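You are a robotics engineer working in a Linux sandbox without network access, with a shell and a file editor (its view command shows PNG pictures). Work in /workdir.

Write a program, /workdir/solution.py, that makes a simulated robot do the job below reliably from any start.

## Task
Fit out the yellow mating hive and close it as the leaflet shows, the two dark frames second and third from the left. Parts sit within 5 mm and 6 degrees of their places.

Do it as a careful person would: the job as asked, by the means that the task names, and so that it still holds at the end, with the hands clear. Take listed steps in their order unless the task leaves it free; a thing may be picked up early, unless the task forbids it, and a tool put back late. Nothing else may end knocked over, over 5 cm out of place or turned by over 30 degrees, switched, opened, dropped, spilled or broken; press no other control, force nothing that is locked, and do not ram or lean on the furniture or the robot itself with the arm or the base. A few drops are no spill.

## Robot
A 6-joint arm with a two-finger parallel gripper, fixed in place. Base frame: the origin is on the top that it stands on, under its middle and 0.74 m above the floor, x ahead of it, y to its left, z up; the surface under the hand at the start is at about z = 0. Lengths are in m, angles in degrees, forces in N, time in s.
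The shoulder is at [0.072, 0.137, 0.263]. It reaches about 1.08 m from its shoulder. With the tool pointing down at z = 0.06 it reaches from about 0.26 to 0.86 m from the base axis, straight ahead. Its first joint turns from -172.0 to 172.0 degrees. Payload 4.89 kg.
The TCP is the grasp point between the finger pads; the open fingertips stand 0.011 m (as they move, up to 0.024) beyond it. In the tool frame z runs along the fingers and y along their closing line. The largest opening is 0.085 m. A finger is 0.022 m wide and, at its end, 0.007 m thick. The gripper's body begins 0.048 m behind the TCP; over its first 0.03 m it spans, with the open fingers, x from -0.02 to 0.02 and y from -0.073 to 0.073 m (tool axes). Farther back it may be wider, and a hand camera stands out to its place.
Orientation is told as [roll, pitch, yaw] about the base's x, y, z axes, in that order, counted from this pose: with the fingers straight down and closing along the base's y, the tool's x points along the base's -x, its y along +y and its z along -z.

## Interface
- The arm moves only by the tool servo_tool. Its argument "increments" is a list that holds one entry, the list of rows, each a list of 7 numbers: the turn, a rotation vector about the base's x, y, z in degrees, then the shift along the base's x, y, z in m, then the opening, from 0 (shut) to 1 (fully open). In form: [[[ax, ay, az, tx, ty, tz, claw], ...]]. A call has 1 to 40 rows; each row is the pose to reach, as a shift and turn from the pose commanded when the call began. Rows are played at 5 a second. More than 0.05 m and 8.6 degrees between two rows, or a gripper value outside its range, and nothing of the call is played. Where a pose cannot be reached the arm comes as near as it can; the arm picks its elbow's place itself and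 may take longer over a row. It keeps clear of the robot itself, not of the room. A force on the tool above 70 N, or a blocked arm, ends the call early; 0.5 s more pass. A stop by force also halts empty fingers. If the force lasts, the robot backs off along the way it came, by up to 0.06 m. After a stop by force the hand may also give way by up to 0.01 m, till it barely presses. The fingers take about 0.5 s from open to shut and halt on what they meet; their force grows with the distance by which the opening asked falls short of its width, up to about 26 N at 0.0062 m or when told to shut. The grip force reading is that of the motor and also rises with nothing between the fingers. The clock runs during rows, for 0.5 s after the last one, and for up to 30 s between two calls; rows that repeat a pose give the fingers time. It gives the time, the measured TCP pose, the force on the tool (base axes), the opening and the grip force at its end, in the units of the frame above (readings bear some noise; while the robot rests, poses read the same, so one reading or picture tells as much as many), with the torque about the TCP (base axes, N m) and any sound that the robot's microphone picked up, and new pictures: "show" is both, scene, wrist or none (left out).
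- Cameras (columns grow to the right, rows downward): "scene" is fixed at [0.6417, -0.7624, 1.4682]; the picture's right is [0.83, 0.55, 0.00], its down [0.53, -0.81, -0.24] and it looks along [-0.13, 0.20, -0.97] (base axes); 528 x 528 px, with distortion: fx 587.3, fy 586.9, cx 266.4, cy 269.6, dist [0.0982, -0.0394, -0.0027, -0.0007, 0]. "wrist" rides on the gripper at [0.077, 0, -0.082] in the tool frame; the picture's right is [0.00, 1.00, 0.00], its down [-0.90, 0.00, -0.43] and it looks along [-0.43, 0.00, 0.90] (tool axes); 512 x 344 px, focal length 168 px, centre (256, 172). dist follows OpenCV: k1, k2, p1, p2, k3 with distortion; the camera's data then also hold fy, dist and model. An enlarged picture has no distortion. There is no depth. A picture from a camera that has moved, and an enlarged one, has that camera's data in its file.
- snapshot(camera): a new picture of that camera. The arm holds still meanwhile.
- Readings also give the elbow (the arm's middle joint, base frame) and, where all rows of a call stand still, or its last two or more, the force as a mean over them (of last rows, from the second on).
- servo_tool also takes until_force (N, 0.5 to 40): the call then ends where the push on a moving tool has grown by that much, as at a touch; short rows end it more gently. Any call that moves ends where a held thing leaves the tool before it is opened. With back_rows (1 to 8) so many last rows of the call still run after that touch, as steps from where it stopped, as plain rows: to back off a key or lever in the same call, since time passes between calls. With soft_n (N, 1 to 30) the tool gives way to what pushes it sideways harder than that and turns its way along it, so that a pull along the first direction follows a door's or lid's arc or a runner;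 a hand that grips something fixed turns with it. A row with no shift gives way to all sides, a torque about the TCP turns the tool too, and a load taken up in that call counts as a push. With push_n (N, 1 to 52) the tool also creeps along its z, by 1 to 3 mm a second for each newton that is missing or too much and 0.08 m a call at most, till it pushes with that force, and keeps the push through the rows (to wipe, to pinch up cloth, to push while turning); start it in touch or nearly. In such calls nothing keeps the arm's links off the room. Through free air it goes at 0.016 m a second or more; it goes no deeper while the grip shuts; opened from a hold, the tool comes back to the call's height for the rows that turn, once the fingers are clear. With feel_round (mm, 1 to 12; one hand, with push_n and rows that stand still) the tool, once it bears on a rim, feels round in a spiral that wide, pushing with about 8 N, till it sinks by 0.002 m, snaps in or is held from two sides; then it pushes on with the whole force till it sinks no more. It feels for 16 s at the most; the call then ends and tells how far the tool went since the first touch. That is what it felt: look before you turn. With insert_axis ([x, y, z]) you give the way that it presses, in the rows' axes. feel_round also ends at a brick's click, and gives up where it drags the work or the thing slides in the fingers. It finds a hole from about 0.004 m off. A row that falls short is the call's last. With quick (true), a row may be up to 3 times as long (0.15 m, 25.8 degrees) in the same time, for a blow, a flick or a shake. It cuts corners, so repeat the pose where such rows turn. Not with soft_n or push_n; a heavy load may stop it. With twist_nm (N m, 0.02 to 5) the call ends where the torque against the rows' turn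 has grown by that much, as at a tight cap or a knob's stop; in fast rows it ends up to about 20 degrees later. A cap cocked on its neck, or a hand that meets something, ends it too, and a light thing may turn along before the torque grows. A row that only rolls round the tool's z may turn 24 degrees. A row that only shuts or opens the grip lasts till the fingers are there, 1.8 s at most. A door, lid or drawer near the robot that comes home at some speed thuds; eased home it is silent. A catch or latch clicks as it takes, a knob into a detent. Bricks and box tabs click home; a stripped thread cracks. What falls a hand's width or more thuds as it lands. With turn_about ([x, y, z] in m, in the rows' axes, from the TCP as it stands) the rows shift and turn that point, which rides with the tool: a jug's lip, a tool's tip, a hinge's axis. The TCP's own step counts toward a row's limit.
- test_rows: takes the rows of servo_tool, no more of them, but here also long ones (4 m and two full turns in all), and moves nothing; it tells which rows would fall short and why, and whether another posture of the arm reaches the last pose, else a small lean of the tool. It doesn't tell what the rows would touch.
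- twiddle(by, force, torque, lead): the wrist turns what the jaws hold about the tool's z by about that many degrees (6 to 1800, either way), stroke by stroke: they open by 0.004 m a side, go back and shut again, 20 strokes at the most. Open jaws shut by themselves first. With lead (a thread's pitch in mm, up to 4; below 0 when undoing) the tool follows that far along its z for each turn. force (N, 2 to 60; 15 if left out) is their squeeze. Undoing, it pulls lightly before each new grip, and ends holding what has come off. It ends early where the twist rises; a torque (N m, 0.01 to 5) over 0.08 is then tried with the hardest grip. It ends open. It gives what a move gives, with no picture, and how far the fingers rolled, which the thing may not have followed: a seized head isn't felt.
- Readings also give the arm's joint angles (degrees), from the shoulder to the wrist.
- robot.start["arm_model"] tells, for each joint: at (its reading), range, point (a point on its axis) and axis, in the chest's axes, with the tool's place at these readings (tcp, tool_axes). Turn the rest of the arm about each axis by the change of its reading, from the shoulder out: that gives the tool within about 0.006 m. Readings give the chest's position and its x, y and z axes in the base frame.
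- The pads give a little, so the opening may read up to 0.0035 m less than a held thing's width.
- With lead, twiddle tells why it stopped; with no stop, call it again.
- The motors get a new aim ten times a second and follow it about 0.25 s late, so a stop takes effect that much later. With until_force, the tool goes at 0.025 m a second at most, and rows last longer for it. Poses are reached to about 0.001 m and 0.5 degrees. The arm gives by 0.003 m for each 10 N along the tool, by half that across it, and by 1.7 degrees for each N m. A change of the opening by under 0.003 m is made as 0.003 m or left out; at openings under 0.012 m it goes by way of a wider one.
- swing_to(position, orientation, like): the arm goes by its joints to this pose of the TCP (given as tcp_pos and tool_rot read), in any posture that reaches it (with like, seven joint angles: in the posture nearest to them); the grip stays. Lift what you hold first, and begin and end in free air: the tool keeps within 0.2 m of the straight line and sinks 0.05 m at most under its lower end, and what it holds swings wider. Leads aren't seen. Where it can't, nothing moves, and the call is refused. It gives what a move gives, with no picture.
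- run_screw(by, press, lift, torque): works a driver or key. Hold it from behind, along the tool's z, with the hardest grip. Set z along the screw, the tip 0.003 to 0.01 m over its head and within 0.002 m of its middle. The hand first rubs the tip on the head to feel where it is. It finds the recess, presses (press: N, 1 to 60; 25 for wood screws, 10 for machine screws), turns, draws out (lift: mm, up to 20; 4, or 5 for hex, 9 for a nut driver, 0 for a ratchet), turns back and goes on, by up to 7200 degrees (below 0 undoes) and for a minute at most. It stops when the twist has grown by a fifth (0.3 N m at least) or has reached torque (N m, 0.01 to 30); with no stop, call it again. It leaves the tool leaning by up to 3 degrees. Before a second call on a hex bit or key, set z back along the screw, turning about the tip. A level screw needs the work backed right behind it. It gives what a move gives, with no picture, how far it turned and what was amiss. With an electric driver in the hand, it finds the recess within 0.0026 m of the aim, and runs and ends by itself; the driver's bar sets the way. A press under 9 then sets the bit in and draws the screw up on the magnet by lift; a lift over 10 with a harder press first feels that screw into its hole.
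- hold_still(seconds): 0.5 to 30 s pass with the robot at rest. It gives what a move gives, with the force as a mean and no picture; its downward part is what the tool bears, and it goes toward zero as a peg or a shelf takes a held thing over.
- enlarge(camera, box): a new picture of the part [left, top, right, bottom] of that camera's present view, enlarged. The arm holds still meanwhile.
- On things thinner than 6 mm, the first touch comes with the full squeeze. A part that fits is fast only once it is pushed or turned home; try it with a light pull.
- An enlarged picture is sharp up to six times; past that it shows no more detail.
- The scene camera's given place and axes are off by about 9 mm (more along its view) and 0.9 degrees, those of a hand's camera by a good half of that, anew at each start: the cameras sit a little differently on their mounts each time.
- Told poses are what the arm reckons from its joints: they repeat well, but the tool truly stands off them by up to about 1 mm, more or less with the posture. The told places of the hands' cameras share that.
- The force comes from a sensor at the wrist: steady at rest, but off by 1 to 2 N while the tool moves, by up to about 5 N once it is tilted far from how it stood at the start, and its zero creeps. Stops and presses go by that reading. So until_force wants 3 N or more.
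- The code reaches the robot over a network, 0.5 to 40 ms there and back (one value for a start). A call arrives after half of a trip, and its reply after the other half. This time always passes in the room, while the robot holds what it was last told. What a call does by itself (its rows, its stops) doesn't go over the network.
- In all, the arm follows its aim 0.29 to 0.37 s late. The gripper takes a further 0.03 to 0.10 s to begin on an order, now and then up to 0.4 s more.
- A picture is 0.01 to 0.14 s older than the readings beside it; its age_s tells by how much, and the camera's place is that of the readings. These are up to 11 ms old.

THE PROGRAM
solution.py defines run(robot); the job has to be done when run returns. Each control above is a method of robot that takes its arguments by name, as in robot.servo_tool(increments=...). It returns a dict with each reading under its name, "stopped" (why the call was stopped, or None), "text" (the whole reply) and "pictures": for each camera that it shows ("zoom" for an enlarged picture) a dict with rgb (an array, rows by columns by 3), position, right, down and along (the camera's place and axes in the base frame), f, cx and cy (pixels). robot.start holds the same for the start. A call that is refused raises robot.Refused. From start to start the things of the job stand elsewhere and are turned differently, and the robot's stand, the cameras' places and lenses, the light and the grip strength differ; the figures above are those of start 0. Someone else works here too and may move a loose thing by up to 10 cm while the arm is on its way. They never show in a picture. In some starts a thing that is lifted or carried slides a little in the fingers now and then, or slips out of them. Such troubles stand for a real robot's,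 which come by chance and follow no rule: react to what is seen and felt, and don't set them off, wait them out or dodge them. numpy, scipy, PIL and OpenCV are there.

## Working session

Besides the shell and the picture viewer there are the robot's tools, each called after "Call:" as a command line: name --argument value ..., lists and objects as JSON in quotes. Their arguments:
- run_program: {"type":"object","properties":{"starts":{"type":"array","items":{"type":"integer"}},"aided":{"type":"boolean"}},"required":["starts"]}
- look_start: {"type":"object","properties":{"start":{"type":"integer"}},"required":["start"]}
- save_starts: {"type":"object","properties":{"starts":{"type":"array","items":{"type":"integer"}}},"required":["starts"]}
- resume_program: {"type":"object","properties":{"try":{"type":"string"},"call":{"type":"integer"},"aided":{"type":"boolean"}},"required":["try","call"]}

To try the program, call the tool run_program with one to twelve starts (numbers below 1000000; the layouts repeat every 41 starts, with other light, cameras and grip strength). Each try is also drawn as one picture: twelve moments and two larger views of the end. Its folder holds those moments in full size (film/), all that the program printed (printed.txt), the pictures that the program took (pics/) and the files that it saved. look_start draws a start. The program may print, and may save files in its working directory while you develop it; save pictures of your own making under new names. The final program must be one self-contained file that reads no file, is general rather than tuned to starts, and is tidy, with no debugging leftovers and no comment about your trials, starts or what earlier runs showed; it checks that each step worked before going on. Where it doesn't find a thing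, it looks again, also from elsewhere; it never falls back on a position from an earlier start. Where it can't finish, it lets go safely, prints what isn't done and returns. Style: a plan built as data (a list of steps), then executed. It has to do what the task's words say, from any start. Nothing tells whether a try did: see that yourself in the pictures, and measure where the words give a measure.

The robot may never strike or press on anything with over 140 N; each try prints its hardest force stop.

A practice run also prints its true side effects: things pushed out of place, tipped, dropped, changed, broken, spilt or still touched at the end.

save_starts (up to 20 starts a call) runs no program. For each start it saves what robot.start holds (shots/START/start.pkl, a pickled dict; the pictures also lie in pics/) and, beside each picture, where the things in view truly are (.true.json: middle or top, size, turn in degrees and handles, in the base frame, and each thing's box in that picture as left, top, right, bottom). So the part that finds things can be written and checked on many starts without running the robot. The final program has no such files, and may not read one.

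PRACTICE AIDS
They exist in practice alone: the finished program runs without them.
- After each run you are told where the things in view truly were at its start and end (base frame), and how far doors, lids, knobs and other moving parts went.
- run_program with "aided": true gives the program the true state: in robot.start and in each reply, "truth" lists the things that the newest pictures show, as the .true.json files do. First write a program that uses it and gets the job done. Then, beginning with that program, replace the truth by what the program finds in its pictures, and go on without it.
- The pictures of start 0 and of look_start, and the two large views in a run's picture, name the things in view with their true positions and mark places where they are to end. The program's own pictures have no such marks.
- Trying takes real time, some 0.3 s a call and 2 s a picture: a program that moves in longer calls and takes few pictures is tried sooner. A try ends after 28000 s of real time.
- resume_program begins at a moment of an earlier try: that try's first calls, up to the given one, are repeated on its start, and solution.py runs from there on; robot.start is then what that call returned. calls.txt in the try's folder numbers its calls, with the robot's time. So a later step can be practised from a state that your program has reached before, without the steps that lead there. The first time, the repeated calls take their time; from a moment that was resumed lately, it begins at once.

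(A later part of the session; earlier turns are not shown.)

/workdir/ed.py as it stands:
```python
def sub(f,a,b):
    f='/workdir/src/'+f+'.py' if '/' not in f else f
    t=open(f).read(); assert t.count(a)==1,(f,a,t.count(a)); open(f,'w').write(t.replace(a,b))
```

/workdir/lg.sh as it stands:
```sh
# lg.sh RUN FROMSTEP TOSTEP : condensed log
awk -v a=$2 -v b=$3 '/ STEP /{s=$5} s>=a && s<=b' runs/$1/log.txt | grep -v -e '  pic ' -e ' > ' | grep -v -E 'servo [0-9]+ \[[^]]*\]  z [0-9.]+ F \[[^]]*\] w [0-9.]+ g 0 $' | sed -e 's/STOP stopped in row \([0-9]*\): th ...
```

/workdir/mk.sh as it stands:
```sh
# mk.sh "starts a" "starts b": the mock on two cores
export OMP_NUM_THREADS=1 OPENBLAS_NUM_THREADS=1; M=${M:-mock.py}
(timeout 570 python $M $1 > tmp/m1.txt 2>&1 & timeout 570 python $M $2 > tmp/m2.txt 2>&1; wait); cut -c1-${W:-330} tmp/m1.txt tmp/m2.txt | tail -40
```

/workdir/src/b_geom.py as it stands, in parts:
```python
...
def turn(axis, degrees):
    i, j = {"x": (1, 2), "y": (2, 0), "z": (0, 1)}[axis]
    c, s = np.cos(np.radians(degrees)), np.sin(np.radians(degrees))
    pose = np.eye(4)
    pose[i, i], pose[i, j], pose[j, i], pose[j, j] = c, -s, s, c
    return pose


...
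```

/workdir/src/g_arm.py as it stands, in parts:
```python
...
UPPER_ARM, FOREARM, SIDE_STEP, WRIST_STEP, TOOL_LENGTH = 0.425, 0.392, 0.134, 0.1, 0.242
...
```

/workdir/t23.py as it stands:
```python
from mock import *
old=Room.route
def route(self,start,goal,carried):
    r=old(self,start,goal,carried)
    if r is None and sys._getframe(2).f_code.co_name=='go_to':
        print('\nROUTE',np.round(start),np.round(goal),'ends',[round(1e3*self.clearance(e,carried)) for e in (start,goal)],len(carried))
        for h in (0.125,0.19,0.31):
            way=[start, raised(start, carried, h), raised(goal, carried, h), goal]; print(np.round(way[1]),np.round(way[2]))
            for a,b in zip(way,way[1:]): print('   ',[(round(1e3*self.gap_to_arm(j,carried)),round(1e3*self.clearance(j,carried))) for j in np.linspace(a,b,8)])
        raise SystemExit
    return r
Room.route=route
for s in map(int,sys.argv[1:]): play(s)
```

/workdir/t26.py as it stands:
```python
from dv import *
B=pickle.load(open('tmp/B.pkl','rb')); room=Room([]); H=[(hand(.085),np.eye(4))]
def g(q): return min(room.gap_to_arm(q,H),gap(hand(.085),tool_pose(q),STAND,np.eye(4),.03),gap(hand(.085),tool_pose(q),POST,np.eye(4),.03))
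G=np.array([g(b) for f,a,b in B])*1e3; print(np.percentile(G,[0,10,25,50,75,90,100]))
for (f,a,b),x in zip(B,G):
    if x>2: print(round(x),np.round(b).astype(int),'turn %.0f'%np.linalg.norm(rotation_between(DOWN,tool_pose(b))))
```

```bash
cd /workdir && python - <<'E'
from ed import sub
sub('g_arm','''            (elbow, (0, 0.007, FOREARM - 0.1), elbow, (0, 0.007, FOREARM - 0.035), 0.076),''','''            (forearm, (0, 0.007, FOREARM - 0.1), forearm, (0, 0.007, FOREARM - 0.035), 0.074),''')
sub('g_arm','''    ends = [(shoulder, (0, 0.06, 0)''','''    forearm = elbow @ turn("y", joints[2])
    ends = [(shoulder, (0, 0.06, 0)''')
E
python t26.py | grep -v 'turn 1[78]'; W=620 M=t23.py bash mk.sh "0 1" "8 18"; bash lg.sh 018_start1 5 6 | cut -c1-150 | grep -v -E 'servo (3|8) ' | head -24
```

```text
[-46.924 -24.74  -22.314 -16.028  -9.853  -4.453  30.   ]
6 [-27  -4 154 110 110  -5] turn 46
6 [ -55   25   90   21  141 -117] turn 137
19 [-125  -27  151  158   57  -94] turn 50
3 [-16  -6 152 109 106 -79] turn 78
7 [ -78  -14  152  100  122 -164] turn 106
8 [-111   17  112  155   58  -57] turn 61
3 [-112   14  102  123  107   -1] turn 114
7 [-120  -25  150  152  116    8] turn 137
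0: L(0,0,-12) ent* 5.6(5,59,o12,d12) can 3.8(0,0,o12,d12) can 4.3(11,11,o12,d15) exc 2.6(11,11,o7,d4) dar 4.7(31,31,o7,d12) pal 2.5(11,11,o12,d9) pal 1.9(11,11,o12,d4) pal 5.9(31,31,o12,d12) cor 1.5(11,11,o7,d4) que 0.8(0,0,o12,d2) [high 209]OK robot 683s calls 216 pics 113 cpu 24s
1: L(40,10,-20) can# 0.0(0,0,o12)33s ent* 2.6(28,30,o7) can 3.8(0,0,o12,d12) can 4.2(11,11,o12,d15) exc 2.0(0,0,o7,d4) dar 2.0(11,11,o7,d4) pal 2.5(11,11,o12,d9) pal 1.9(11,11,o12,d4) pal 1.9(11,11,o12,d9) [high 233]cor 0.7(0,0,o12,d2) que 0.8(0,0,o7,d2) [high 209]L(-34,-23,20) 
ROUTE [ 28. -49. 125.  94.  89.  -2.] [ 56.   2. 108.  95. 116.  31.] ends [30, 30] 1
[ 28. -49. 125.  94.  89.  -2.] [ 56.   2. 108.  95. 116.  31.]
    [(13, 30), (13, 30), (13, 30), (13, 30), (13, 30), (13, 30), (13, 30), (13, 30)]
    [(13, 30), (-7, -21), (-46, -139), (-57, -170), (-23, -70), (26, 30), (30, 30), (30, 30)]
    [(30, 30), (30, 30), (30, 30), (30, 30), (30, 30), (30, 30), (30, 30), (30, 30)]
[ 28. -49. 125.  94.  89.  -2.] [ 56.   2. 108.  95. 116.  31.]
    [(13, 30), (13, 30), (13, 30), (13, 30), (13, 30), (13, 30), (13, 30), (13, 30)]
    [(13, 30), (-7, -21), (-46, -139), (-57, -170), (-23, -70), (26, 30), (30, 30), (30, 30)]
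    [(30, 30), (30, 30), (30, 30), (30, 30), (30, 30), (30, 30), (30, 30), (30, 30)]
[ 28. -49. 125.  94.  89.  -2.] [ 56.   1. 105.  91. 116.  31.]
    [(13, 30), (13, 30), (13, 30), (13, 30), (13, 30), (13, 30), (13, 30), (13, 30)]
    [(13, 30), (-6, -19), (-46, -137), (-58, -174), (-28, -83), (20, 30), (30, 30), (30, 30)]
    [(30, 30), (30, 30), (30, 30), (30, 30), (30, 30), (30, 30), (30, 30), (30, 30)]
8: L(0,0,-24) ent* 1.9(1,29,o12) can 3.7(0,0,o12,d12) can 3.7(0,0,o12,d12) exc 2.6(11,11,o7,d4) dar 3.8(21,21,o7,d9) pal 2.5(11,11,o12,d9) pal 1.9(11,11,o12,d4) pal 4.5(31,31,o12,d12) cor 2.3(21,21,o7,d6) [high 209]L(0,0,24) OK robot 737s calls 236 pics 117 cpu 27s
18: L(90,80,-8) ent* 5.6(23,29,o7) can 3.7(0,0,o12,d12) can 3.8(0,0,o12,d12) exc 1.6(11,11,o7,d4) dar 2.0(11,11,o7,d4) pal 2.5(11,11,o12,d9) pal 1.9(11,11,o12,d4) pal 2.2(0,0,o12,d6) [high 210]cor 0.8(0,0,o12,d2) que 0.8(0,0,o12,d2) [high 209]L(-78,-92,8) OK robot 708s calls 222 pics 117 cpu 27s
 138 350 440 STEP 5 put a candy block in the feeder's front half
 142 362 454 recognise candy block [47, 48] True q [1.11] [813 180 52] err[-0.8 2.2 -0.7] dyaw 1.9 tilt 0.8/0.0 0s
 142 362 457 transfer candy block to hive final cost 3.7 lean 0,0 width 28.4 open 52.4 rise 30 drop 12 grip [-0.0 0.0 99.8] 2s
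 144 367 460 recognise candy block [49] True q [1.28] [814 180 52] err[-0.1 2.1 -0.9] dyaw -0.5 tilt 0.7/0.0 0s
 145 372 464 servo 19 [2 -0 -66] u4.0 z 106.9 F [-0.4 -0.5 1.0] w 52.1 g 0 
 148 380 475 servo 21 [-216 -271 96] z 232.6 F [-0.1 0.3 -0.5] w 28.9 g 33 
 150 380 476 load candy block [50, 51] q [0.79] moved [0.3 0.3 0.7] [-0.3 -0.1 -0.1] err[0.9 0.9 -2.1] dyaw -0.0 tilt 0.3/1.0
 150 380 476 recognise hive [50, 51] True q [1.04] [593 -0 61] err[0.6 1.6 1.8] dyaw 0.1 tilt 0.2/0.0 1s
 151 390 487 servo 40 [1 -0 -91] u4.0 z 141.7 F [0.0 -0.1 -0.9] w 28.9 g 34 
 153 393 491 servo 6 [-0 -0 -6] u4.0 z 131.2 F [-0.3 -0.3 -0.3] w 28.9 g 34 
 155 398 495 servo 14 [-0 0 65] u8 z 195.6 F [0.0 -0.5 0.2] w 33.2 g 0 
 156 398 496 sits_well candy block True q [1.16] off [4.0] 2.3 err[-0.3 0.5 -0.1] dyaw -0.2 tilt 0.2/0.0
 156 398 496 STEP 6 put a candy block in the feeder's back half
 160 404 502 recognise candy block [53, 54] True q [0.79 0.75 0.75 0.04] [783 89 51] err[-0.7 1.9 -1.5] dyaw 1.8 tilt 0.4/0.0 1s
 160 404 504 transfer candy block to hive final cost 3.8 lean 0,0 width 28.4 open 52.4 rise 30 drop 12 grip [-0.0 0.0 99.8] 3s
 162 410 509 recognise candy block [55] True q [1.19] [783 90 51] err[-1.2 2.9 -1.6] dyaw -0.1 tilt 0.2/0.0 0s
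 163 414 511 servo 19 [-0 0 -65] u4.0 z 106.3 F [-0.2 -0.2 1.1] w 52.4 g 0 
 166 424 523 servo 27 [-134 -174 97] z 233.0 F [0.0 -0.2 -0.5] w 28.9 g 34 
 168 424 524 load candy block [56, 57] q [0.78] moved [0.8 -0.1 -0.7] [0.4 0.4 0.1] err[1.7 0.7 -1.2] dyaw -0.0 tilt 0.9/1.0
 168 424 524 recognise hive [56, 57] True q [1.09] [592 -1 61] err[0.3 1.1 1.8] dyaw 0.0 tilt 0.2/0.0 0s
 169 433 535 servo 40 [0 -0 -92] u4.0 z 140.7 F [-0.2 -0.3 -0.1] w 28.9 g 33 
 170 434 536 servo 2 [0 -0 -2] u4.0 z 138.1 F [0.1 -0.5 -0.3] w 28.9 g 34 
 171 436 538 servo 6 [0 -1 -6] u4.0 z 132.1 F [-0.1 0.1 -0.6] w 28.9 g 34 
 173 441 542 servo 14 [-1 -0 65] u8 z 196.8 F [-0.2 0.0 0.4] w 33.2 g 0 
```

```bash
cd /workdir && bash lg.sh 018_start1 6 6 | cut -c1-150 | sed -n '13,20p'; grep -h -E 'sits_well' runs/018_start13/log.txt runs/018_start18/log.txt | sed 's/  */ /g' | cut -c1-150; bash lg.sh 018_start13 14 14 | cut -c1-170; bash lg.sh 018_start18 17 18 | cut -c1-150 | grep -v 'out of reach'
```

```text
 171 436 538 servo 6 [0 -1 -6] u4.0 z 132.1 F [-0.1 0.1 -0.6] w 28.9 g 34 
 173 441 542 servo 14 [-1 -0 65] u8 z 196.8 F [-0.2 0.0 0.4] w 33.2 g 0 
 178 449 549 recognise hive [59, 60] True q [0.94] [592 -1 60] err[0.1 1.7 1.5] dyaw -0.0 tilt 0.2/0.0 1s
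 178 449 549 sits_well candy block False q [1.14] off [4.4] 1.9 err[-1.1 0.9 -1.3] dyaw 0.1 tilt 1.7/0.0
 182 456 556 recognise candy block [61, 62] True q [0.77 0.55 0.52 0.45] [653 -91 63] err[1.0 -0.7 0.2] dyaw -1.2 tilt 3.8/0.0 1s
 182 456 607 TROUBLE no way was found to take the candy block
 187 494 631 recognise hive [63, 64] True q [0.94] [592 -2 60] err[0.4 1.1 1.4] dyaw -0.1 tilt 0.2/0.0 0s
 191 501 637 recognise candy block [65, 66] True q [0.81] [654 -92 63] err[2.2 -2.1 0.2] dyaw -0.5 tilt 6.0/0.0 0s
 81 220 301 sits_well entrance slide True q [1.08] off [1.5] 0.2 err[0.1 0.1 0.3] dyaw -0.0 tilt 0.2/4.0
 99 263 345 sits_well feeder True q [1.14] off [0.1] 0.1 err[-0.7 -1.0 -0.5] dyaw 0.2 tilt 0.1/0.0
 118 315 398 sits_well candy block True q [1.01] off [1.8] 1.9 err[-0.1 -1.4 -0.7] dyaw 0.3 tilt 0.1/0.0
 137 365 452 sits_well candy block True q [1.05] off [0.4] 0.4 err[-1.3 -0.4 -0.4] dyaw -0.2 tilt 0.2/0.0
 155 409 501 sits_well excluder True q [1.51] off [1.2] 0.1 err[0.1 -0.6 -0.5] dyaw 0.2 tilt 0.1/0.0
 173 454 549 sits_well dark frame True q [1.34] off [2.0] 0.0 err[-0.4 -0.8 -0.5] dyaw 0.3 tilt 0.1/0.0
 191 499 595 sits_well dark frame True q [1.29] off [0.7] 0.5 err[0.3 -1.1 -0.5] dyaw -0.1 tilt 0.1/0.0
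 208 544 647 sits_well pale frame True q [1.58] off [0.4] 0.2 err[-0.4 -0.3 -0.5] dyaw 0.2 tilt 0.1/0.0
 226 590 695 sits_well pale frame True q [1.31] off [0.1] 0.0 err[0.5 -0.7 -0.6] dyaw 0.3 tilt 0.1/0.0
 244 638 743 sits_well pale frame True q [1.49] off [0.9] 0.5 err[0.1 -0.7 -0.5] dyaw -0.1 tilt 0.1/0.0
 263 685 802 sits_well crown board True q [1.10] off [0.4] 0.2 err[-1.4 -1.4 -0.2] dyaw 0.0 tilt 0.1/0.0
 286 736 857 sits_well cork False q [0.56] off [2.0] 6.5 err[-1.3 -1.8 -1.4] dyaw 0.0 tilt 6.4/24.0
 303 772 897 sits_well cork True q [0.78] off [0.1] 0.0 err[0.1 -0.8 0.5] dyaw 0.0 tilt 0.1/0.0
 325 818 950 sits_well queen cage True q [1.11] off [0.5] 0.0 err[-1.3 -0.9 -0.6] dyaw 0.0 tilt 0.2/0.0
 343 858 994 sits_well roof True q [1.18] off [0.9] 0.1 err[-1.1 -1.4 -0.6] dyaw -0.4 tilt 0.3/0.0
 123 330 408 sits_well entrance slide True q [1.08] off [1.8] 0.0 err[-0.8 0.7 0.5] dyaw -0.4 tilt 0.1/4.0
 141 370 453 sits_well feeder True q [0.72] off [0.9] 0.0 err[0.6 -0.2 0.0] dyaw -0.4 tilt 0.1/0.0
 159 416 506 sits_well candy block True q [1.00] off [2.1] 0.0 err[0.9 0.0 -0.1] dyaw -0.3 tilt 0.0/0.0
 178 463 554 sits_well candy block True q [1.08] off [1.9] 3.6 err[1.2 0.6 -0.1] dyaw 0.3 tilt 0.1/0.0
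 263 685 802 STEP 14 put the cork in the big hole
 267 694 809 recognise cork [93, 94] True q [1.05] [881 404 18] err[-1.0 -0.8 -0.6] dyaw 0.0 tilt 0.6/0.0 0s
 267 694 811 transfer cork to crown board final cost 1.5 lean 11,12 width 32.0 open 46.0 rise 30 drop 4 grip [-1.6 -1.6 31.5] 2s
 270 703 818 recognise cork [95] True q [0.97] [882 405 18] err[-0.4 -0.5 -0.6] dyaw 0.0 tilt 0.6/0.0 0s
 271 707 821 servo 17 [3 13 -64] u4.0 z 39.1 F [-0.5 0.9 1.0] w 46.4 g 0 
 272 708 823 servo 3 [0 0 0] z 39.2 F [-0.4 0.8 0.9] w 31.7 g 37 
 273 711 826 servo 8 [0 0 30] u12 z 69.2 F [-0.6 0.3 -0.1] w 31.7 g 37 
 274 716 833 servo 26 [-268 -387 95] z 165.0 F [0.0 1.2 0.1] w 31.7 g 37 
 276 716 835 load cork [96, 97] q [0.57 0.54] moved [-2.0 0.3 1.6] [0.2 -0.3 -0.0] err[-1.6 1.0 -1.2] dyaw 0.0 tilt 0.4/1.0
 276 716 836 recognise hive [96, 97] True q [1.10] [692 -29 60] err[1.1 -0.0 1.3] dyaw 0.2 tilt 0.2/0.0 1s
 277 720 841 servo 6 [3 -1 -8] u4.0 z 157.1 F [-0.2 1.7 0.6] w 31.7 g 37 
 278 722 843 servo 6 [-0 0 -6] u4.0 z 151.2 F [-0.6 1.3 0.7] w 31.7 g 36 
 280 727 848 servo 14 [7 -11 64] u8 z 215.1 F [-0.4 1.5 -0.7] w 36.3 g 0 
 286 736 857 recognise hive [99, 100] True q [1.21] [691 -29 60] err[-0.5 -0.1 1.0] dyaw 0.4 tilt 0.2/0.0 1s
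 286 736 857 sits_well cork False q [0.56] off [2.0] 6.5 err[-1.3 -1.8 -1.4] dyaw 0.0 tilt 6.4/24.0
 290 744 864 recognise cork [101, 102] True q [0.65 0.01 0.00 0.00] [612 19 128] err[-1.2 -1.6 0.1] dyaw 0.0 tilt 23.7/24.0 1s
 290 744 866 transfer cork to crown board final cost 2.2 lean 2,22 width 32.0 open 46.0 rise 30 drop 6 grip [3.5 -2.0 30.9] 2s
 292 751 872 recognise cork [103] True q [0.91] [612 20 128] err[-0.5 -1.1 0.0] dyaw 0.0 tilt 23.7/24.0 0s
 293 755 875 servo 17 [4 0 -65] u4.0 z 148.4 F [0.1 0.0 0.8] w 46.4 g 0 
 294 757 877 servo 3 [0 0 0] z 148.4 F [-0.2 -0.2 0.4] w 31.7 g 37 
 295 759 880 servo 8 [0 0 30] u12 z 178.2 F [-0.4 0.2 -0.3] w 31.7 g 36 
 296 762 884 servo 10 [3 6 -15] z 163.2 F [0.1 -0.4 0.6] w 31.7 g 37 
 298 762 886 load cork [104, 105] q [0.35 0.32] moved [-1.1 -0.1 1.6] [0.0 -0.1 0.0] err[-0.2 0.1 -1.1] dyaw 0.0 tilt 0.1/1.0
 298 762 887 recognise hive [104, 105] True q [1.18] [691 -29 60] err[0.1 0.3 0.7] dyaw 0.4 tilt 0.1/0.0 1s
 299 765 891 servo 6 [-1 0 -6] u4.0 z 157.4 F [0.1 0.2 0.6] w 31.7 g 37 
 300 767 893 servo 7 [0 -1 -7] u4.0 z 151.0 F [0.3 -0.2 0.7] w 31.7 g 37 
 302 772 897 servo 14 [5 24 60] u8 z 210.3 F [0.0 -0.7 -0.5] w 36.3 g 0 
 303 772 897 sits_well cork True q [0.78] off [0.1] 0.0 err[0.1 -0.8 0.5] dyaw 0.0 tilt 0.1/0.0
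 244 626 730 STEP 17 put the leaflet back
 248 635 738 recognise leaflet [93, 94] True q [1.06] [341 168 133] err[0.6 1.2 -0.1] dyaw 0.0 tilt 0.1/0.0 0s
 251 648 748 servo 16 [26 -2 -58] u4.0 z 259.7 F [-1.4 -0.4 -0.3] w 39.2 g 0 
 252 650 750 servo 3 [0 0 0] z 259.6 F [-1.6 -0.2 -0.4] w 2.8 g 38 
 253 651 752 servo 4 [0 0 10] z 269.6 F [-1.2 -0.6 -4.0] w 2.8 g 38 
 255 655 756 servo 7 [0 0 -12] z 259.6 F [-1.6 -0.6 0.0] w 2.8 g 38 
 257 658 760 recognise leaflet [] False q [] [337 173 133] err(old)[-3.4 5.7 0.2] dyaw -1.7 tilt 0.4/0.0 0s
 257 658 763 recognise leaflet [] False q [] [337 173 133] err(old)[-3.4 5.7 0.2] dyaw -1.7 tilt 0.4/0.0 0s
 257 658 766 recognise leaflet [] False q [] [337 173 133] err(old)[-3.4 5.7 0.2] dyaw -1.7 tilt 0.4/0.0 0s
 257 658 769 recognise leaflet [] False q [] [337 173 133] err(old)[-3.4 5.7 0.2] dyaw -1.7 tilt 0.4/0.0 0s
 257 658 769 TROUBLE the leaflet was not found
```

```bash
cd /workdir && ls && wc -l src/*.py && cat src/a_head.py src/b_geom.py src/c_colours.py
```

```text
build.py
dev.py
dv.py
ed.py
ev.sh
exp
lg.sh
lib.py
m1.py
m10.py
m2.py
m3.py
m4.py
m5.py
m6.py
m7.py
m8.py
m9.py
mfit.py
mk.sh
mock.py
mont.py
pics
resume.py
runs
shots
solution.py
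src
start0
t1.py
t10.py
t11.py
t12.py
t13.py
t14.py
t15.py
t16.py
t17.py
t18.py
t19.py
t2.py
t20.py
t21.py
t22.py
t23.py
t24.py
t25.py
t26.py
t27.py
t3.py
t4.py
t5.py
t6.py
t7.py
t8.py
t9.py
tmp
v1.py
v2.py
v3.py
v4.py
v5.py
v6.py
v7.py
vw.py
   25 src/a_head.py
  162 src/b_geom.py
   55 src/c_colours.py
  119 src/d_shapes.py
  168 src/e_sight.py
   89 src/f_search.py
  206 src/g_arm.py
  109 src/h_bench.py
   86 src/i_things.py
  164 src/j_find.py
  167 src/k_choose.py
  202 src/l_hands.py
  103 src/m_leaflet.py
   52 src/z_main.py
 1707 total
"""Fit out the mating hive and close it, in the order of the leaflet.

Every part is found with the wrist camera, by matching a solid model to the colours and edges
in the pictures. Grasps are chosen with a model of the arm and hand, and parts are set down by
feel. PLAN, at the end of the file, lists the steps. Lengths are in m and angles in degrees,
but the solid models are written in mm.
"""
import copy
import itertools
from collections import namedtuple
from functools import cached_property, lru_cache

import cv2
import numpy as np
from scipy.linalg import block_diag
from scipy.ndimage import distance_transform_edt, maximum_filter, minimum_filter
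from scipy.spatial import ConvexHull, Delaunay
from scipy.spatial.transform import Rotation, Slerp

MM = 0.001
UP = np.array([0.0, 0.0, 1.0])


class Trouble(Exception):
    """A step did not go as it should."""
# ---------------------------------------------------------------- poses and solids

def shift(x=0.0, y=0.0, z=0.0):
    pose = np.eye(4)
    pose[:3, 3] = x, y, z
    return pose


def turn(axis, degrees):
    i, j = {"x": (1, 2), "y": (2, 0), "z": (0, 1)}[axis]
    c, s = np.cos(np.radians(degrees)), np.sin(np.radians(degrees))
    pose = np.eye(4)
    pose[i, i], pose[i, j], pose[j, i], pose[j, j] = c, -s, s, c
    return pose


def twist(step):
    """The pose made of a shift (the first three numbers) and a rotation vector in radians."""
    pose = shift(*step[:3])
    pose[:3, :3] = Rotation.from_rotvec(step[3:]).as_matrix()
    return pose


def inverse(pose):
    result = np.eye(4)
    result[:3, :3] = pose[:3, :3].T
    result[:3, 3] = -pose[:3, :3].T @ pose[:3, 3]
    return result


def apply(pose, points):
    return np.asarray(points, float) @ pose[:3, :3].T + pose[:3, 3]


def unit(vectors):
    return vectors / np.maximum(np.linalg.norm(vectors, axis=-1, keepdims=True), 1e-12)


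def heading(vector):
    return np.degrees(np.arctan2(vector[1], vector[0]))


def angle_between(a, b):
    return np.degrees(np.arccos(np.clip(unit(np.asarray(a, float)) @ unit(np.asarray(b, float)), -1, 1)))


def rotation_between(a, b):
    """The rotation vector, in degrees about the base's axes, that turns pose a into pose b."""
    return Rotation.from_matrix(b[:3, :3] @ a[:3, :3].T).as_rotvec(degrees=True)


def box(colour, xs, ys, zs):
    return colour, np.array(list(itertools.product(xs, ys, zs)), float)


def prism(colour, axis, span, outline):
    """A convex outline in the two other axes, drawn out along the given one."""
    return colour, np.array([np.insert(np.array(corner, float), "xyz".index(axis), end)
                             for end in span for corner in outline])


def drum(colour, rings, x=0.0, y=0.0, sides=24):
    """A round solid through (diameter, height) rings."""
    angles = np.arange(sides) * 2 * np.pi / sides
    return colour, np.array([(x + d / 2 * np.cos(a), y + d / 2 * np.sin(a), z) for d, z in rings for a in angles])


def both(low, high):
    """A span and its mirror image."""
    return (low, high), (-high, -low)


class Shape:
    """A union of coloured convex solids."""

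    def __init__(self, solids):
        planes, colours, edges, self.first = [], [], [], []
        self.parts, self.solids = solids, [corners * MM for _, corners in solids]
        for (colour, _), corners in zip(solids, self.solids):
            faces = ConvexHull(corners).equations
            faces = faces[np.unique(np.round(faces * [1e3, 1e3, 1e3, 1e5]) + 0.0, axis=0, return_index=True)[1]]
            touches = (np.abs(corners @ faces[:, :3].T + faces[:, 3]) < 1e-6).astype(int)
            edges += [(corners[i], corners[j]) for i, j in np.argwhere(np.triu(touches @ touches.T >= 2, 1))]
            self.first.append(len(colours))
            planes.append(faces)
            colours += [list(COLOURS).index(colour)] * len(faces)
        self.planes, self.colours, self.edges = np.vstack(planes), np.array(colours), np.array(edges)
        self.owners = np.searchsorted(self.first, np.arange(len(colours)), side="right") - 1
        self.corners = np.vstack(self.solids)
        self.low, self.high = self.corners.min(0), self.corners.max(0)
        self.middle = (self.low + self.high) / 2
        self.radius = np.linalg.norm(self.corners - self.middle, axis=1).max()
        self.wire = np.unique(self.along_edges(0.005, ends=True)[0].round(5), axis=0)
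        self.cores = np.array([corners.mean(0) for corners in self.solids])

    def along_edges(self, spacing, ends=False):
        """Points along all edges, with the edges' directions."""
        start, run = self.edges[:, 0], self.edges[:, 1] - self.edges[:, 0]
        counts = np.maximum(1, np.round(np.linalg.norm(run, axis=1) / spacing)).astype(int)
        edge = np.repeat(np.arange(len(run)), counts + ends)
        rank = np.arange(len(edge)) - np.searchsorted(edge, edge)
        share = (rank + (0 if ends else 0.5)) / counts[edge]
        return start[edge] + run[edge] * share[:, None], unit(run[edge])

    def cast(self, origins, rays):
        """How far each ray goes till it meets the shape, and the face that it meets."""
        slope = rays @ self.planes[:, :3].T
        slope[np.abs(slope) < 1e-9] = 1e-9
        reach = -(origins @ self.planes[:, :3].T + self.planes[:, 3]) / slope
        entries = np.where(slope < 0, reach, -np.inf)
        enter = np.maximum.reduceat(entries, self.first, axis=1)
        leave = np.minimum.reduceat(np.where(slope > 0, reach, np.inf), self.first, axis=1)
        enter[(enter > leave) | (enter <= 0)] = np.inf
        return enter.min(1), np.where(self.owners == enter.argmin(1)[:, None], entries, -np.inf).argmax(1)

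    def outline(self, origin, spacing):
        """The edges that show from `origin`: points, the way across, and the colour on each side (-1 beyond)."""
        points, directions = self.along_edges(spacing)
        ranges = np.linalg.norm(points - origin, axis=1)
        across = unit(np.cross(points - origin, directions))
        shows, adjoins, faces = True, False, []
        for side in (-8e-5, 8e-5):
            reach, face = self.cast(origin, unit(points + side * across - origin))
            in_plane = np.abs((points * self.planes[face, :3]).sum(1) + self.planes[face, 3]) < 2e-5
            here = in_plane & (np.abs(reach - ranges) < 0.002)
            shows, adjoins = shows & (here | (reach > ranges)), adjoins | here
            faces.append(np.where(np.isfinite(reach), face, -1))
        faces = np.column_stack(faces)
        colours = np.where(faces < 0, -1, self.colours[faces])
        smooth = (colours[:, 0] == colours[:, 1]) & (self.planes[faces, :3].prod(1).sum(1) > 0.88)
        keep = shows & adjoins & ~smooth
        return points[keep], across[keep], colours[keep]

    def distance(self, points):
        """A lower bound on each point's distance from the shape, negative inside it."""
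        heights = points @ self.planes[:, :3].T + self.planes[:, 3]
        return np.maximum.reduceat(heights, self.first, axis=1).min(1)


def joined(bodies):
    """One shape made of several (shape, pose) bodies."""
    return Shape([(colour, apply(pose, corners * MM) / MM) for shape, pose in bodies for colour, corners in shape.parts])


def gap(shape_a, pose_a, shape_b, pose_b, enough=0.02):
    """The clearance between two shapes, counted up to `enough`."""
    least = enough
    relative = inverse(pose_b) @ pose_a
    corners = apply(relative, shape_a.corners)
    if (corners.min(0) > shape_b.high + enough).any() or (corners.max(0) < shape_b.low - enough).any():
        return least
    for points, shape in ((apply(relative, shape_a.wire), shape_b), (apply(inverse(relative), shape_b.wire), shape_a)):
        near = ((points > shape.low - enough) & (points < shape.high + enough)).all(1)
        if near.any():
            least = min(least, shape.distance(points[near]).min())
    return least


def overlap(shape_a, pose_a, shape_b, pose_b):
    """Whether two shapes run into each other by more than errors of sight account for."""
    return (gap(shape_a, pose_a, shape_b, pose_b, MM) < -0.0045
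            or shape_b.distance(apply(inverse(pose_b) @ pose_a, shape_a.cores)).min() < -0.003)


# ---------------------------------------------------------------- colours

# Each colour: how much it scatters, and its RGB values from shade to full light.
COLOURS = {
    "table": (1.0, [(82, 70, 52), (222, 205, 181)]),
    "white": (1.0, [(71, 70, 60), (252, 250, 236), (255, 255, 255)]),
    "black": (1.2, [(0, 0, 0), (45, 48, 48)]),
    "dark": (1.0, [(26, 16, 2), (50, 35, 12), (84, 65, 37), (110, 90, 62)]),
    "brown": (1.2, [(58, 35, 3), (95, 60, 18), (145, 100, 50)]),
    "comb": (1.0, [(31, 16, 0), (73, 51, 13)]),
    "pale": (1.3, [(62, 45, 6), (108, 80, 24), (143, 112, 52), (170, 145, 97), (250, 220, 158)]),
    "cork": (1.2, [(127, 95, 43), (153, 120, 68), (180, 140, 81), (203, 157, 90)]),
    "wax": (1.6, [(71, 55, 3), (132, 105, 17), (173, 143, 50)]),
    "yellow": (1.5, [(82, 58, 1), (140, 108, 6), (190, 152, 20), (230, 192, 48)]),
    "orange": (1.8, [(48, 22, 0), (135, 86, 9), (209, 133, 19), (250, 170, 35)]),
    "red": (3.5, [(80, 14, 2), (148, 39, 21), (173, 54, 40), (186, 91, 86)]),
    "green": (1.5, [(0, 10, 0), (0, 27, 4), (28, 69, 27), (74, 132, 86)]),
    "pine": (1.3, [(12, 30, 5), (33, 64, 38), (53, 90, 66), (102, 127, 112)]),
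    "blue": (1.3, [(28, 33, 30), (70, 76, 76), (146, 161, 168), (181, 197, 203)]),
    "cloth": (3.0, [(20, 59, 83), (62, 110, 143), (96, 152, 194)]),
}
TABLE_TINT = np.array([167, 155, 136])
COLOUR_AXES = np.array([[0, 1, 0], [0, 1, -1], [1, -1, 0]]) / np.array([[14.0], [6.0], [4.0]])


def likeness(rgb):
    """How like each of the colours each RGB value is, from 0 to 1."""
    seen = (rgb @ COLOUR_AXES.T).astype(np.float32)
    result = np.zeros((len(seen), len(COLOURS)), np.float32)
    for number, (scatter, shades) in enumerate(COLOURS.values()):
        shades = (shades @ COLOUR_AXES.T).astype(np.float32)
        for start, run in zip(shades, np.diff(shades, axis=0)):
            miss = seen - start - np.clip((seen - start) @ run / (run @ run), 0, 1)[:, None] * run
            result[:, number] = np.maximum(result[:, number], (1 + (miss ** 2).sum(1) / (3 * scatter ** 2)) ** -2.5)
    return result


def white_balance(rgb):
    """The gains that give the commonest light tint in a sample of pixels the colour of the table."""
    light = rgb[(rgb[:, 1] > 115) & (rgb.max(1) < 250) & (rgb.min(1) > 60)]
    wanted = np.log(TABLE_TINT / light)
    wanted -= wanted[:, [1]]
    trials = np.array([(r, 0, b) for r, b in itertools.product(np.arange(-0.12, 0.12, 0.006), repeat=2)])
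    votes = [np.exp(-((wanted - trial) ** 2).sum(1) / 0.02 ** 2).sum() + 1 for trial in trials]
    return np.exp(trials[np.argmax(votes * np.exp(-(trials ** 2).sum(1) / 0.14 ** 2))])


def make_palette(gains):
    """For 64 levels of red, green and blue: the chance that a pixel shows each of the colours."""
    levels = np.arange(64) * 4 + 1.5
    like = likeness(np.stack(np.meshgrid(levels, levels, levels, indexing="ij"), -1).reshape(-1, 3) * gains)
    second, best = np.sort(like, axis=1)[:, -2:, None].transpose(1, 0, 2)
    return like / (like + 0.5 * np.where(like == best, second, best) + 0.02)
```

```bash
cd /workdir && cat src/d_shapes.py src/e_sight.py
```

```text
# ---------------------------------------------------------------- what the things look like

NOTCHES = [-97.1 + 31.06 * i for i in range(5)]
EXCLUDER_NOTCH, FEEDER_X, ENTRANCE_X = 56.1, 91.0, -35.0
FLOOR_Z, RIM_Z, SPACER_Z, LEDGE_Z = 12.0, 98.0, 104.3, 110.6
BIG_HOLE_X, SMALL_HOLE_X = 90.0, -50.6


def hive_solids():
    """The hive body: x runs to the right for someone who faces the entrance, y away from them."""
    solids = [box("pale", (-125, 125), (-62.4, 62.4), (0, FLOOR_Z)),
              box("pale", (ENTRANCE_X - 50, ENTRANCE_X + 50), (-100, -62.4), (0, FLOOR_Z))]
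    stops = [-113] + [x + side for x in NOTCHES for side in (-8.8, 8.8)]
    stops += [EXCLUDER_NOTCH - 6.8, EXCLUDER_NOTCH + 6.8, 113]
    for sign in (-1, 1):
        wall = sign * 52.1, sign * 62.4
        solids.append(box("yellow", (-115, 115), wall, (FLOOR_Z, RIM_Z)))
        solids.append(box("yellow", (sign * 115, sign * 125), (-62.4, 62.4), (FLOOR_Z, LEDGE_Z)))
        lip = [(121.1, LEDGE_Z), (125, LEDGE_Z), (125, 117.8), (123.9, 117.8), (121.1, 114)]
        solids.append(prism("yellow", "y", (-62.4, 62.4), [(sign * x, z) for x, z in lip]))
        post = [(58.5, RIM_Z), (62.4, RIM_Z), (62.4, 117.8), (61.5, 117.8), (58.5, 114)]
        solids += [prism("yellow", "x", xs, [(sign * y, z) for y, z in post]) for xs in both(110, 121.1)]
        for a, b in zip(stops[::2], stops[1::2]):
            solids.append(prism("pale", "y", wall, [(a, RIM_Z), (b, RIM_Z), (b, 101), (b - 3, SPACER_Z),
                                                    (a + 3, SPACER_Z), (a, 101)]))
        guide = [(25.8, FLOOR_Z), (32.1, FLOOR_Z), (32.1, 48.3), (28.3, 48.3), (25.8, 45.5)]
        solids.append(prism("pale", "y", (-73.5, -62.4), [(ENTRANCE_X + sign * x, z) for x, z in guide]))
        solids.append(prism("pale", "x", (ENTRANCE_X + sign * 19, ENTRANCE_X + sign * 25.8),
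                            [(-73.5, FLOOR_Z), (-69.4, FLOOR_Z), (-69.4, 45.5), (-72, 48.3), (-73.5, 48.3)]))
    colour, disc = drum("cloth", [(40, -62.9), (40, -62.4)], 60.2, 53, sides=16)
    return solids + [(colour, disc[:, [0, 2, 1]])]


def sheet_solids():
    """The leaflet's sheet, in strips; it leans back by 30 degrees."""
    face = np.linspace((-96.8, 2.8), (53.3, 265.4), 4)
    return [prism("white", "x", (-210, 210), [a, b, b + (2.9, -1.6), a + (2.9, -1.6)]) for a, b in zip(face, face[1:])]


RACK_NOTCHES = [-112.5 + 45 * i for i in range(6)]


def rack_solids():
    solids = [box("dark", (-149, 149), (-249, 71), (0, 8))]
    for ys in both(51.5, 62):
        solids.append(box("dark", (-134, 134), ys, (79, 92)))
        solids += [box("dark", (x - 13.5, x + 13.5), ys, (92, 99)) for x in range(-90, 91, 45)]
        solids += [box("dark", xs, ys, (8, 99)) for xs in both(120, 134)]
    return solids


HIVE = Shape(hive_solids())
SHEET = Shape(sheet_solids())
LEAFLET = Shape(sheet_solids() + [box("white", (-210, 210), (-95, 96), (0, 4))]
                + [prism("white", "x", xs, [(-93, 4), (96, 4), (26, 213)]) for xs in both(124, 127)])
RACK = Shape(rack_solids())
TRAY = Shape([box("dark", (-149, 149), (-159.6, 159.6), (0, 8)), drum("dark", [(26, 8), (26, 53.5)], 35.5, 119, 16),
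              drum("black", [(13, 53.5), (13, 53.6)], 35.5, 119, 16)]
             + [box("dark", (16, 75), (25 + a, 25 + b), (8, 25)) for a, b in both(3, 8.8)])
BASIN = Shape([box("white", (-140, 140), (-105, 105), (0, 5)), drum("cloth", [(150, 5), (130, 50)], sides=8)]
              + [box("white", (-145, 145), ys, (5, 98)) for ys in both(105, 111)]
              + [box("white", xs, (-105, 105), (5, 98)) for xs in both(140, 146)])
STAND = Shape([box("black", (-140, 153), (-217, 137), (65, 100)), drum("black", [(260, 0), (260, 70)], sides=12),
               drum("black", [(180, 100), (150, 330)], 60, 0, 12)])
POST = Shape([drum("black", [(52, 100), (52, 1100)], -88, -170, 12)])
FIXTURES = [(POST, np.eye(4)), (STAND, np.eye(4))]
UPPER_LIMB = Shape([drum("white", [(120, -490), (120, 65)], 0, 138, 8), box("black", (-60, 60), (0, 205), (-485, -365))])
SLIDE = Shape([box("red", (-25, 25), (-4.8, 0), (9.4, 50)), box("red", (-7.5, 7.5), (-27.7, -4.8), (34.3, 50))]
              + [prism("red", "y", (-4.8, 0), [(k * 6, 9.4), (k * 25, 9.4), (k * 25, 1.5), (k * 23.5, 0), (k * 6, 0)])
                 for k in (-1, 1)])
FEEDER = Shape([box("green", (-20.5, 20.5), (-50, 50), (0, 3)), box("green", (-17.5, 17.5), (-5, 5), (3, 96))]
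               + [box("green", xs, (-50, 50), (3, 60)) for xs in both(17.5, 20.5)]
               + [box("green", (-17.5, 17.5), ys, (3, 60)) for ys in both(47, 50)])
CANDY = Shape([box("white", (-14.2, 14.2), (-16.7, 16.7), (0, 89.7))])
EXCLUDER = Shape([box("blue", (-6, 6), (-60, 60), (82, 94)), box("blue", (-1.5, 1.5), (-50, 50), (0, 82))])
PALE_FRAME = Shape([box("pale", (-8, 8), (-60, 60), (76, 88)), box("pale", (-6, 6), (-49, 49), (0, 6)),
                    box("wax", (-3, 3), (-43, 43), (6, 76))] + [box("pale", (-6, 6), ys, (6, 76)) for ys in both(43, 49)])
DARK_FRAME = Shape([box("brown", (-8, 8), (-60, 60), (76, 88)), box("comb", (-6, 6), (-49, 49), (0, 76))])
CROWN = Shape([box("pale", (-120, 120), (-57.5, 57.5), (0, 8)), box("brown", (-20, 34), (-8, 8), (8, 22)),
               drum("dark", [(24, -0.05), (24, 8.05)], BIG_HOLE_X, sides=16),
               drum("dark", [(14, -0.05), (14, 8.05)], SMALL_HOLE_X, sides=16)])
CORK = Shape([drum("cork", [(32, 6), (32, 19.5), (29.5, 21)]), drum("cork", [(21, 0), (22, 6)])])
CAGE = Shape([drum("orange", [(22, 44), (22, 56.5), (19, 58)]), drum("orange", [(12, 0), (12, 44)], sides=16)])
ROOF = Shape([box("pine", (-134, 134), (-71.5, 71.5), (42, 47)), box("pale", (-93, 93), (-9, 9), (47, 62))]
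             + [box("pine", xs, (-71.5, 71.5), (0, 42)) for xs in both(129, 134)]
             + [box("pine", (-129, 129), ys, (0, 42)) for ys in both(66.5, 71.5)])

FULL_OPENING = 0.085


def fingertip(opening):
    """How far the fingertips stand beyond the TCP: they swing forward as they shut."""
    return np.sqrt(0.0571 ** 2 - (opening / 2 - 0.005) ** 2) - 0.0323


@lru_cache(maxsize=None)
def hand_shape(opening_mm):
    half, tip = opening_mm / 2, fingertip(opening_mm * MM) / MM
    solids = [box("black", (-30, 30), (-38, 38), (-100, -64)), drum("black", [(80, -150), (80, -100)], sides=12),
              box("black", (40, 100), (-45, 45), (-120, -80))]
    for sign in (-1, 1):
        for width, outline in (
                (11, [(half, tip), (half + 7, tip), (half + 8, tip - 37.5), (half, tip - 37.5)]),
                (11, [(half + 7, tip - 8), (half + 12.5, tip - 10), (half + 30, tip - 50), (half + 1, tip - 50)]),
                (19.5, [(half + 2, tip - 41), (half + 14, tip - 41), (20, -82), (6, -76)]),
                (14, [(half + 29, tip - 48), (half + 16, tip - 52), (30, -92), (66 + half / 6, -92), (66 + half / 6, -70)])):
            solids.append(prism("black", "x", (-width, width), [(sign * y, z) for y, z in outline]))
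    return Shape(solids)


def hand(opening):
    return hand_shape(round(opening / MM))


PAD_FACE = [(-11, -26.9), (11, -26.9), (11, 8.6), (9, 10.6), (-9, 10.6), (-11, 8.6)]
OPEN_PADS = Shape([prism(colour, "y", ys, PAD_FACE) for colour, span in (("black", (42.65, 43.9)), ("blue", (43.9, 50.1)))
                   for ys in both(*span)])


# ---------------------------------------------------------------- matching solids to pictures

class Camera:
    """What is learnt about the wrist camera: how it sits on its mount, and its colour cast."""

    AS_MOUNTED = np.diag(np.array([6 * MM] * 3 + [0.008] * 3) ** -2.0)

    def __init__(self, picture):
        self.size, self.focal = np.array(picture["rgb"].shape[1::-1]), picture["f"]
        self.correction, self.certainty, self.palette = np.zeros(6), self.AS_MOUNTED, None

    def balance(self, views):
        """Learn the colour cast from the table top in these views."""
        ground = np.array([(r * np.cos(a), r * np.sin(a), 0) for r in np.arange(0.3, 0.95, 0.015)
                           for a in np.radians(np.arange(-80, 30, 1.5))])
        samples = [view.sample(view.project(ground)[None], 1)[0, view.frames(view.project(ground))] for view in views]
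        self.palette = make_palette(white_balance(np.vstack(samples)))

    def chances(self, rgb, colours):
        """The chance that each pixel shows the colour of that number."""
        code = np.clip(rgb, 0, 255).astype(np.int32) >> 2
        return self.palette[code[..., 0] << 12 | code[..., 1] << 6 | code[..., 2], colours]


class View:
    """A picture, with the place it was taken from and the hand (and its load) in the foreground."""

    def __init__(self, picture, camera, foreground):
        self.camera, self.foreground, self.rgb = camera, foreground, picture["rgb"]
        self.focal, self.centre = picture["f"], np.array([picture["cx"], picture["cy"]]) - 0.5
        self.size = np.array(self.rgb.shape[1::-1])
        self.mount = shift(*picture["position"])
        axes = np.column_stack([picture[axis] for axis in ("right", "down", "along")])
        self.mount[:3, :3] = Rotation.from_matrix(axes).as_matrix()
        self.blurs = {}

    @property
    def pose(self):
        return self.mount @ twist(self.camera.correction)

    def in_front_of(self, shape):
        return [body for body in self.foreground if body[0] is not shape]

    def project(self, points):
        local = apply(inverse(self.pose), points)
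        return self.centre + self.focal * local[..., :2] / np.maximum(local[..., 2:], 1e-4)

    def frames(self, pixels, margin=3):
        return ((pixels > margin) & (pixels < self.size - 1 - margin)).all(-1)

    @cached_property
    def free_range(self):
        """For blocks of 8 by 8 pixels: how far the view is free of the foreground."""
        columns, rows = np.meshgrid(*(np.arange(0, size, 8) + 3.5 for size in self.size))
        rays = unit(np.column_stack([(np.column_stack([columns.ravel(), rows.ravel()]) - self.centre) / self.focal,
                                     np.ones(rows.size)]))
        eyes = [(shape, inverse(pose) @ self.pose) for shape, pose in self.foreground]
        ranges = np.min([shape.cast(eye[:3, 3], rays @ eye[:3, :3].T)[0] for shape, eye in eyes], axis=0)
        return minimum_filter(ranges.reshape(rows.shape), 3)

    def shows(self, points, pixels):
        blocks = pixels.clip(0, self.size - 1).astype(int) // 8
        ranges = np.linalg.norm(points - self.mount[:3, 3], axis=-1)
        return self.frames(pixels) & (ranges < self.free_range[blocks[..., 1], blocks[..., 0]])

    def sample(self, pixels, blur):
        blur = round(max(blur, 0.6), 1)
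        if blur not in self.blurs:
            self.blurs[blur] = cv2.GaussianBlur(self.rgb.astype(np.float32), (0, 0), blur)
        return cv2.remap(self.blurs[blur], pixels.astype(np.float32), None, cv2.INTER_CUBIC,
                         borderMode=cv2.BORDER_REPLICATE)


def unhidden(points, origin, bodies):
    """Which of the points show from `origin` past the (shape, pose) bodies."""
    free = np.ones(len(points), bool)
    ranges = np.linalg.norm(points - origin, axis=1)
    rays = unit(points - origin)
    for shape, pose in bodies:
        middle = apply(pose, shape.middle) - origin
        near = free & (np.linalg.norm(np.cross(rays, middle), axis=1) < shape.radius)
        if near.any():
            free[near] = shape.cast(apply(inverse(pose), origin), rays[near] @ pose[:3, :3])[0] > ranges[near] - MM
    return free


def visible_edges(view, shape, pose, others):
    origin = view.pose[:3, 3]
    pixel = np.linalg.norm(apply(pose, shape.middle) - origin) / view.focal
    points, across, colours = shape.outline(apply(inverse(pose), origin), max(4 * pixel, shape.radius / 40))
    keep = view.frames(view.project(apply(pose, points)))
    keep[keep] = unhidden(apply(pose, points[keep]), origin, view.in_front_of(shape) + others)
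    return points[keep], across[keep], colours[keep]


def seek_edges(view, pixels, normals, colours, width):
    """Along each normal: how far off an edge between the expected colours lies, how sure that is, and how well lit."""
    step = max(0.5, width / 4)
    offsets = step * np.arange(-14, 15)
    lines = pixels[:, None] + offsets[:, None] * normals[:, None]
    aside = 1.5 * step * normals[:, None, ::-1] * [1, -1]
    profile = sum(view.sample(lines + k * aside, 0.7 * step) for k in (-1, 0, 1)) / 3
    slope = np.linalg.norm(profile[:, 2:] - profile[:, :-2], axis=2)
    before, here, after = slope[:, 2:-4], slope[:, 3:-3], slope[:, 4:-2]
    at = offsets[4:-4] + step * np.clip(0.5 * (before - after) / np.minimum(before - 2 * here + after, -1e-6), -1, 1)
    strength = np.where((here > before) & (here >= after), here ** 2 / (here ** 2 + 7 ** 2), 0)
    reach = int(np.clip(round(2 / step), 2, 4))
    agreement = 1.0
    for side, seen in enumerate((profile[:, 4 - reach:25 - reach], profile[:, 4 + reach:25 + reach])):
        chance = view.camera.chances(seen, colours[:, [side]].clip(0) + (colours[:, [side]] < 0) * colours[:, [1 - side]])
        agreement = agreement * np.where(colours[:, [side]] < 0, 1 - 0.75 * chance, 0.05 + 0.95 * chance)
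    weights = strength * agreement * np.exp(-0.5 * (at / width) ** 2)
    light = np.clip((profile[:, 14 - reach:15 + reach].max((1, 2)) - 45) / 70, 0.08, 1)
    return (weights * at).sum(1) / (weights.sum(1) + 1e-9), weights.max(1), light


Match = namedtuple("Match", "pose quality")


def fit(shape, pose, views, leeway, reach, others=(), pivot=None, calibrate=False):
    """Move the shape till its edges lie on those in the views.

    `leeway` is how far it may be off, in three shifts (mm) and three turns along and about the axes
    of `pivot`; `reach` is how far edges are first looked for. With `calibrate`, the camera's mount
    is fitted too.
    """
    camera, others = views[0].camera, list(others)
    pivot = shift(*apply(pose, shape.middle)) if pivot is None else pivot
    axes, hinge = pivot[:3, :3], apply(inverse(pose), pivot[:3, 3])
    prior = block_diag(np.diag(np.multiply(leeway, [MM] * 3 + [np.radians(1)] * 3) ** -2.0),
                       camera.certainty * (1 if calibrate else 1e10))
    moved = np.zeros(12)
    widths = list(np.geomspace(reach, 0.4 * MM, 2 + int(2.5 * np.log(reach / (0.4 * MM))))) + [0.4 * MM]
    for round_, width in enumerate([reach] + widths):
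        if round_ % 3 == 0:
            edges = [visible_edges(view, shape, pose, others) for view in views]
        middle = apply(pose, hinge)
        normal, pull, scores = prior.copy(), -prior @ moved, [np.zeros((0, 2))]
        for view, (points, across, colours) in zip(views, edges):
            if len(points) < 4:
                continue
            points, across = apply(pose, points), across @ pose[:3, :3].T
            eye = view.pose
            pixel = np.linalg.norm(points - eye[:3, 3], axis=1).mean() / view.focal
            pixels = view.project(points)
            motion = (view.project(points + 1e-5 * across) - pixels) / 1e-5
            tangent = view.project(points + 1e-5 * np.cross(across, unit(points - eye[:3, 3]))) - pixels
            normals = unit(tangent[:, ::-1] * [1, -1])
            gain = (motion * normals).sum(1)
            normals, gain = normals * np.sign(gain)[:, None], np.abs(gain)
            offsets, sure, light = seek_edges(view, pixels, normals, colours, max(width / pixel, 1.2))
            rows = np.hstack([across @ axes, np.cross(points - middle, across) @ axes,
                              -across @ eye[:3, :3], -np.cross(points - eye[:3, 3], across) @ eye[:3, :3]])
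            noise = (0.6 * pixel) ** 2 + (0.3 * MM) ** 2 + (0.5 * width) ** 2
            weights = sure / (sure + 0.2) * min(1, 60 / len(points)) / noise
            normal += rows.T @ (rows * weights[:, None])
            pull += rows.T @ (weights * offsets / gain)
            scores.append(np.column_stack([sure * light, light])[colours[:, 0] != colours[:, 1]])
        step = np.linalg.solve(normal, pull)
        moved += step
        pose = shift(*middle) @ twist(np.concatenate([axes @ step[:3], axes @ step[3:6]])) @ shift(*-middle) @ pose
        if calibrate:
            camera.correction = camera.correction + step[6:]
            camera.certainty = np.linalg.inv(np.linalg.inv(normal)[6:, 6:])
    found, expected = np.vstack(scores).sum(0)
    return Match(pose, found / (expected + 5))
```

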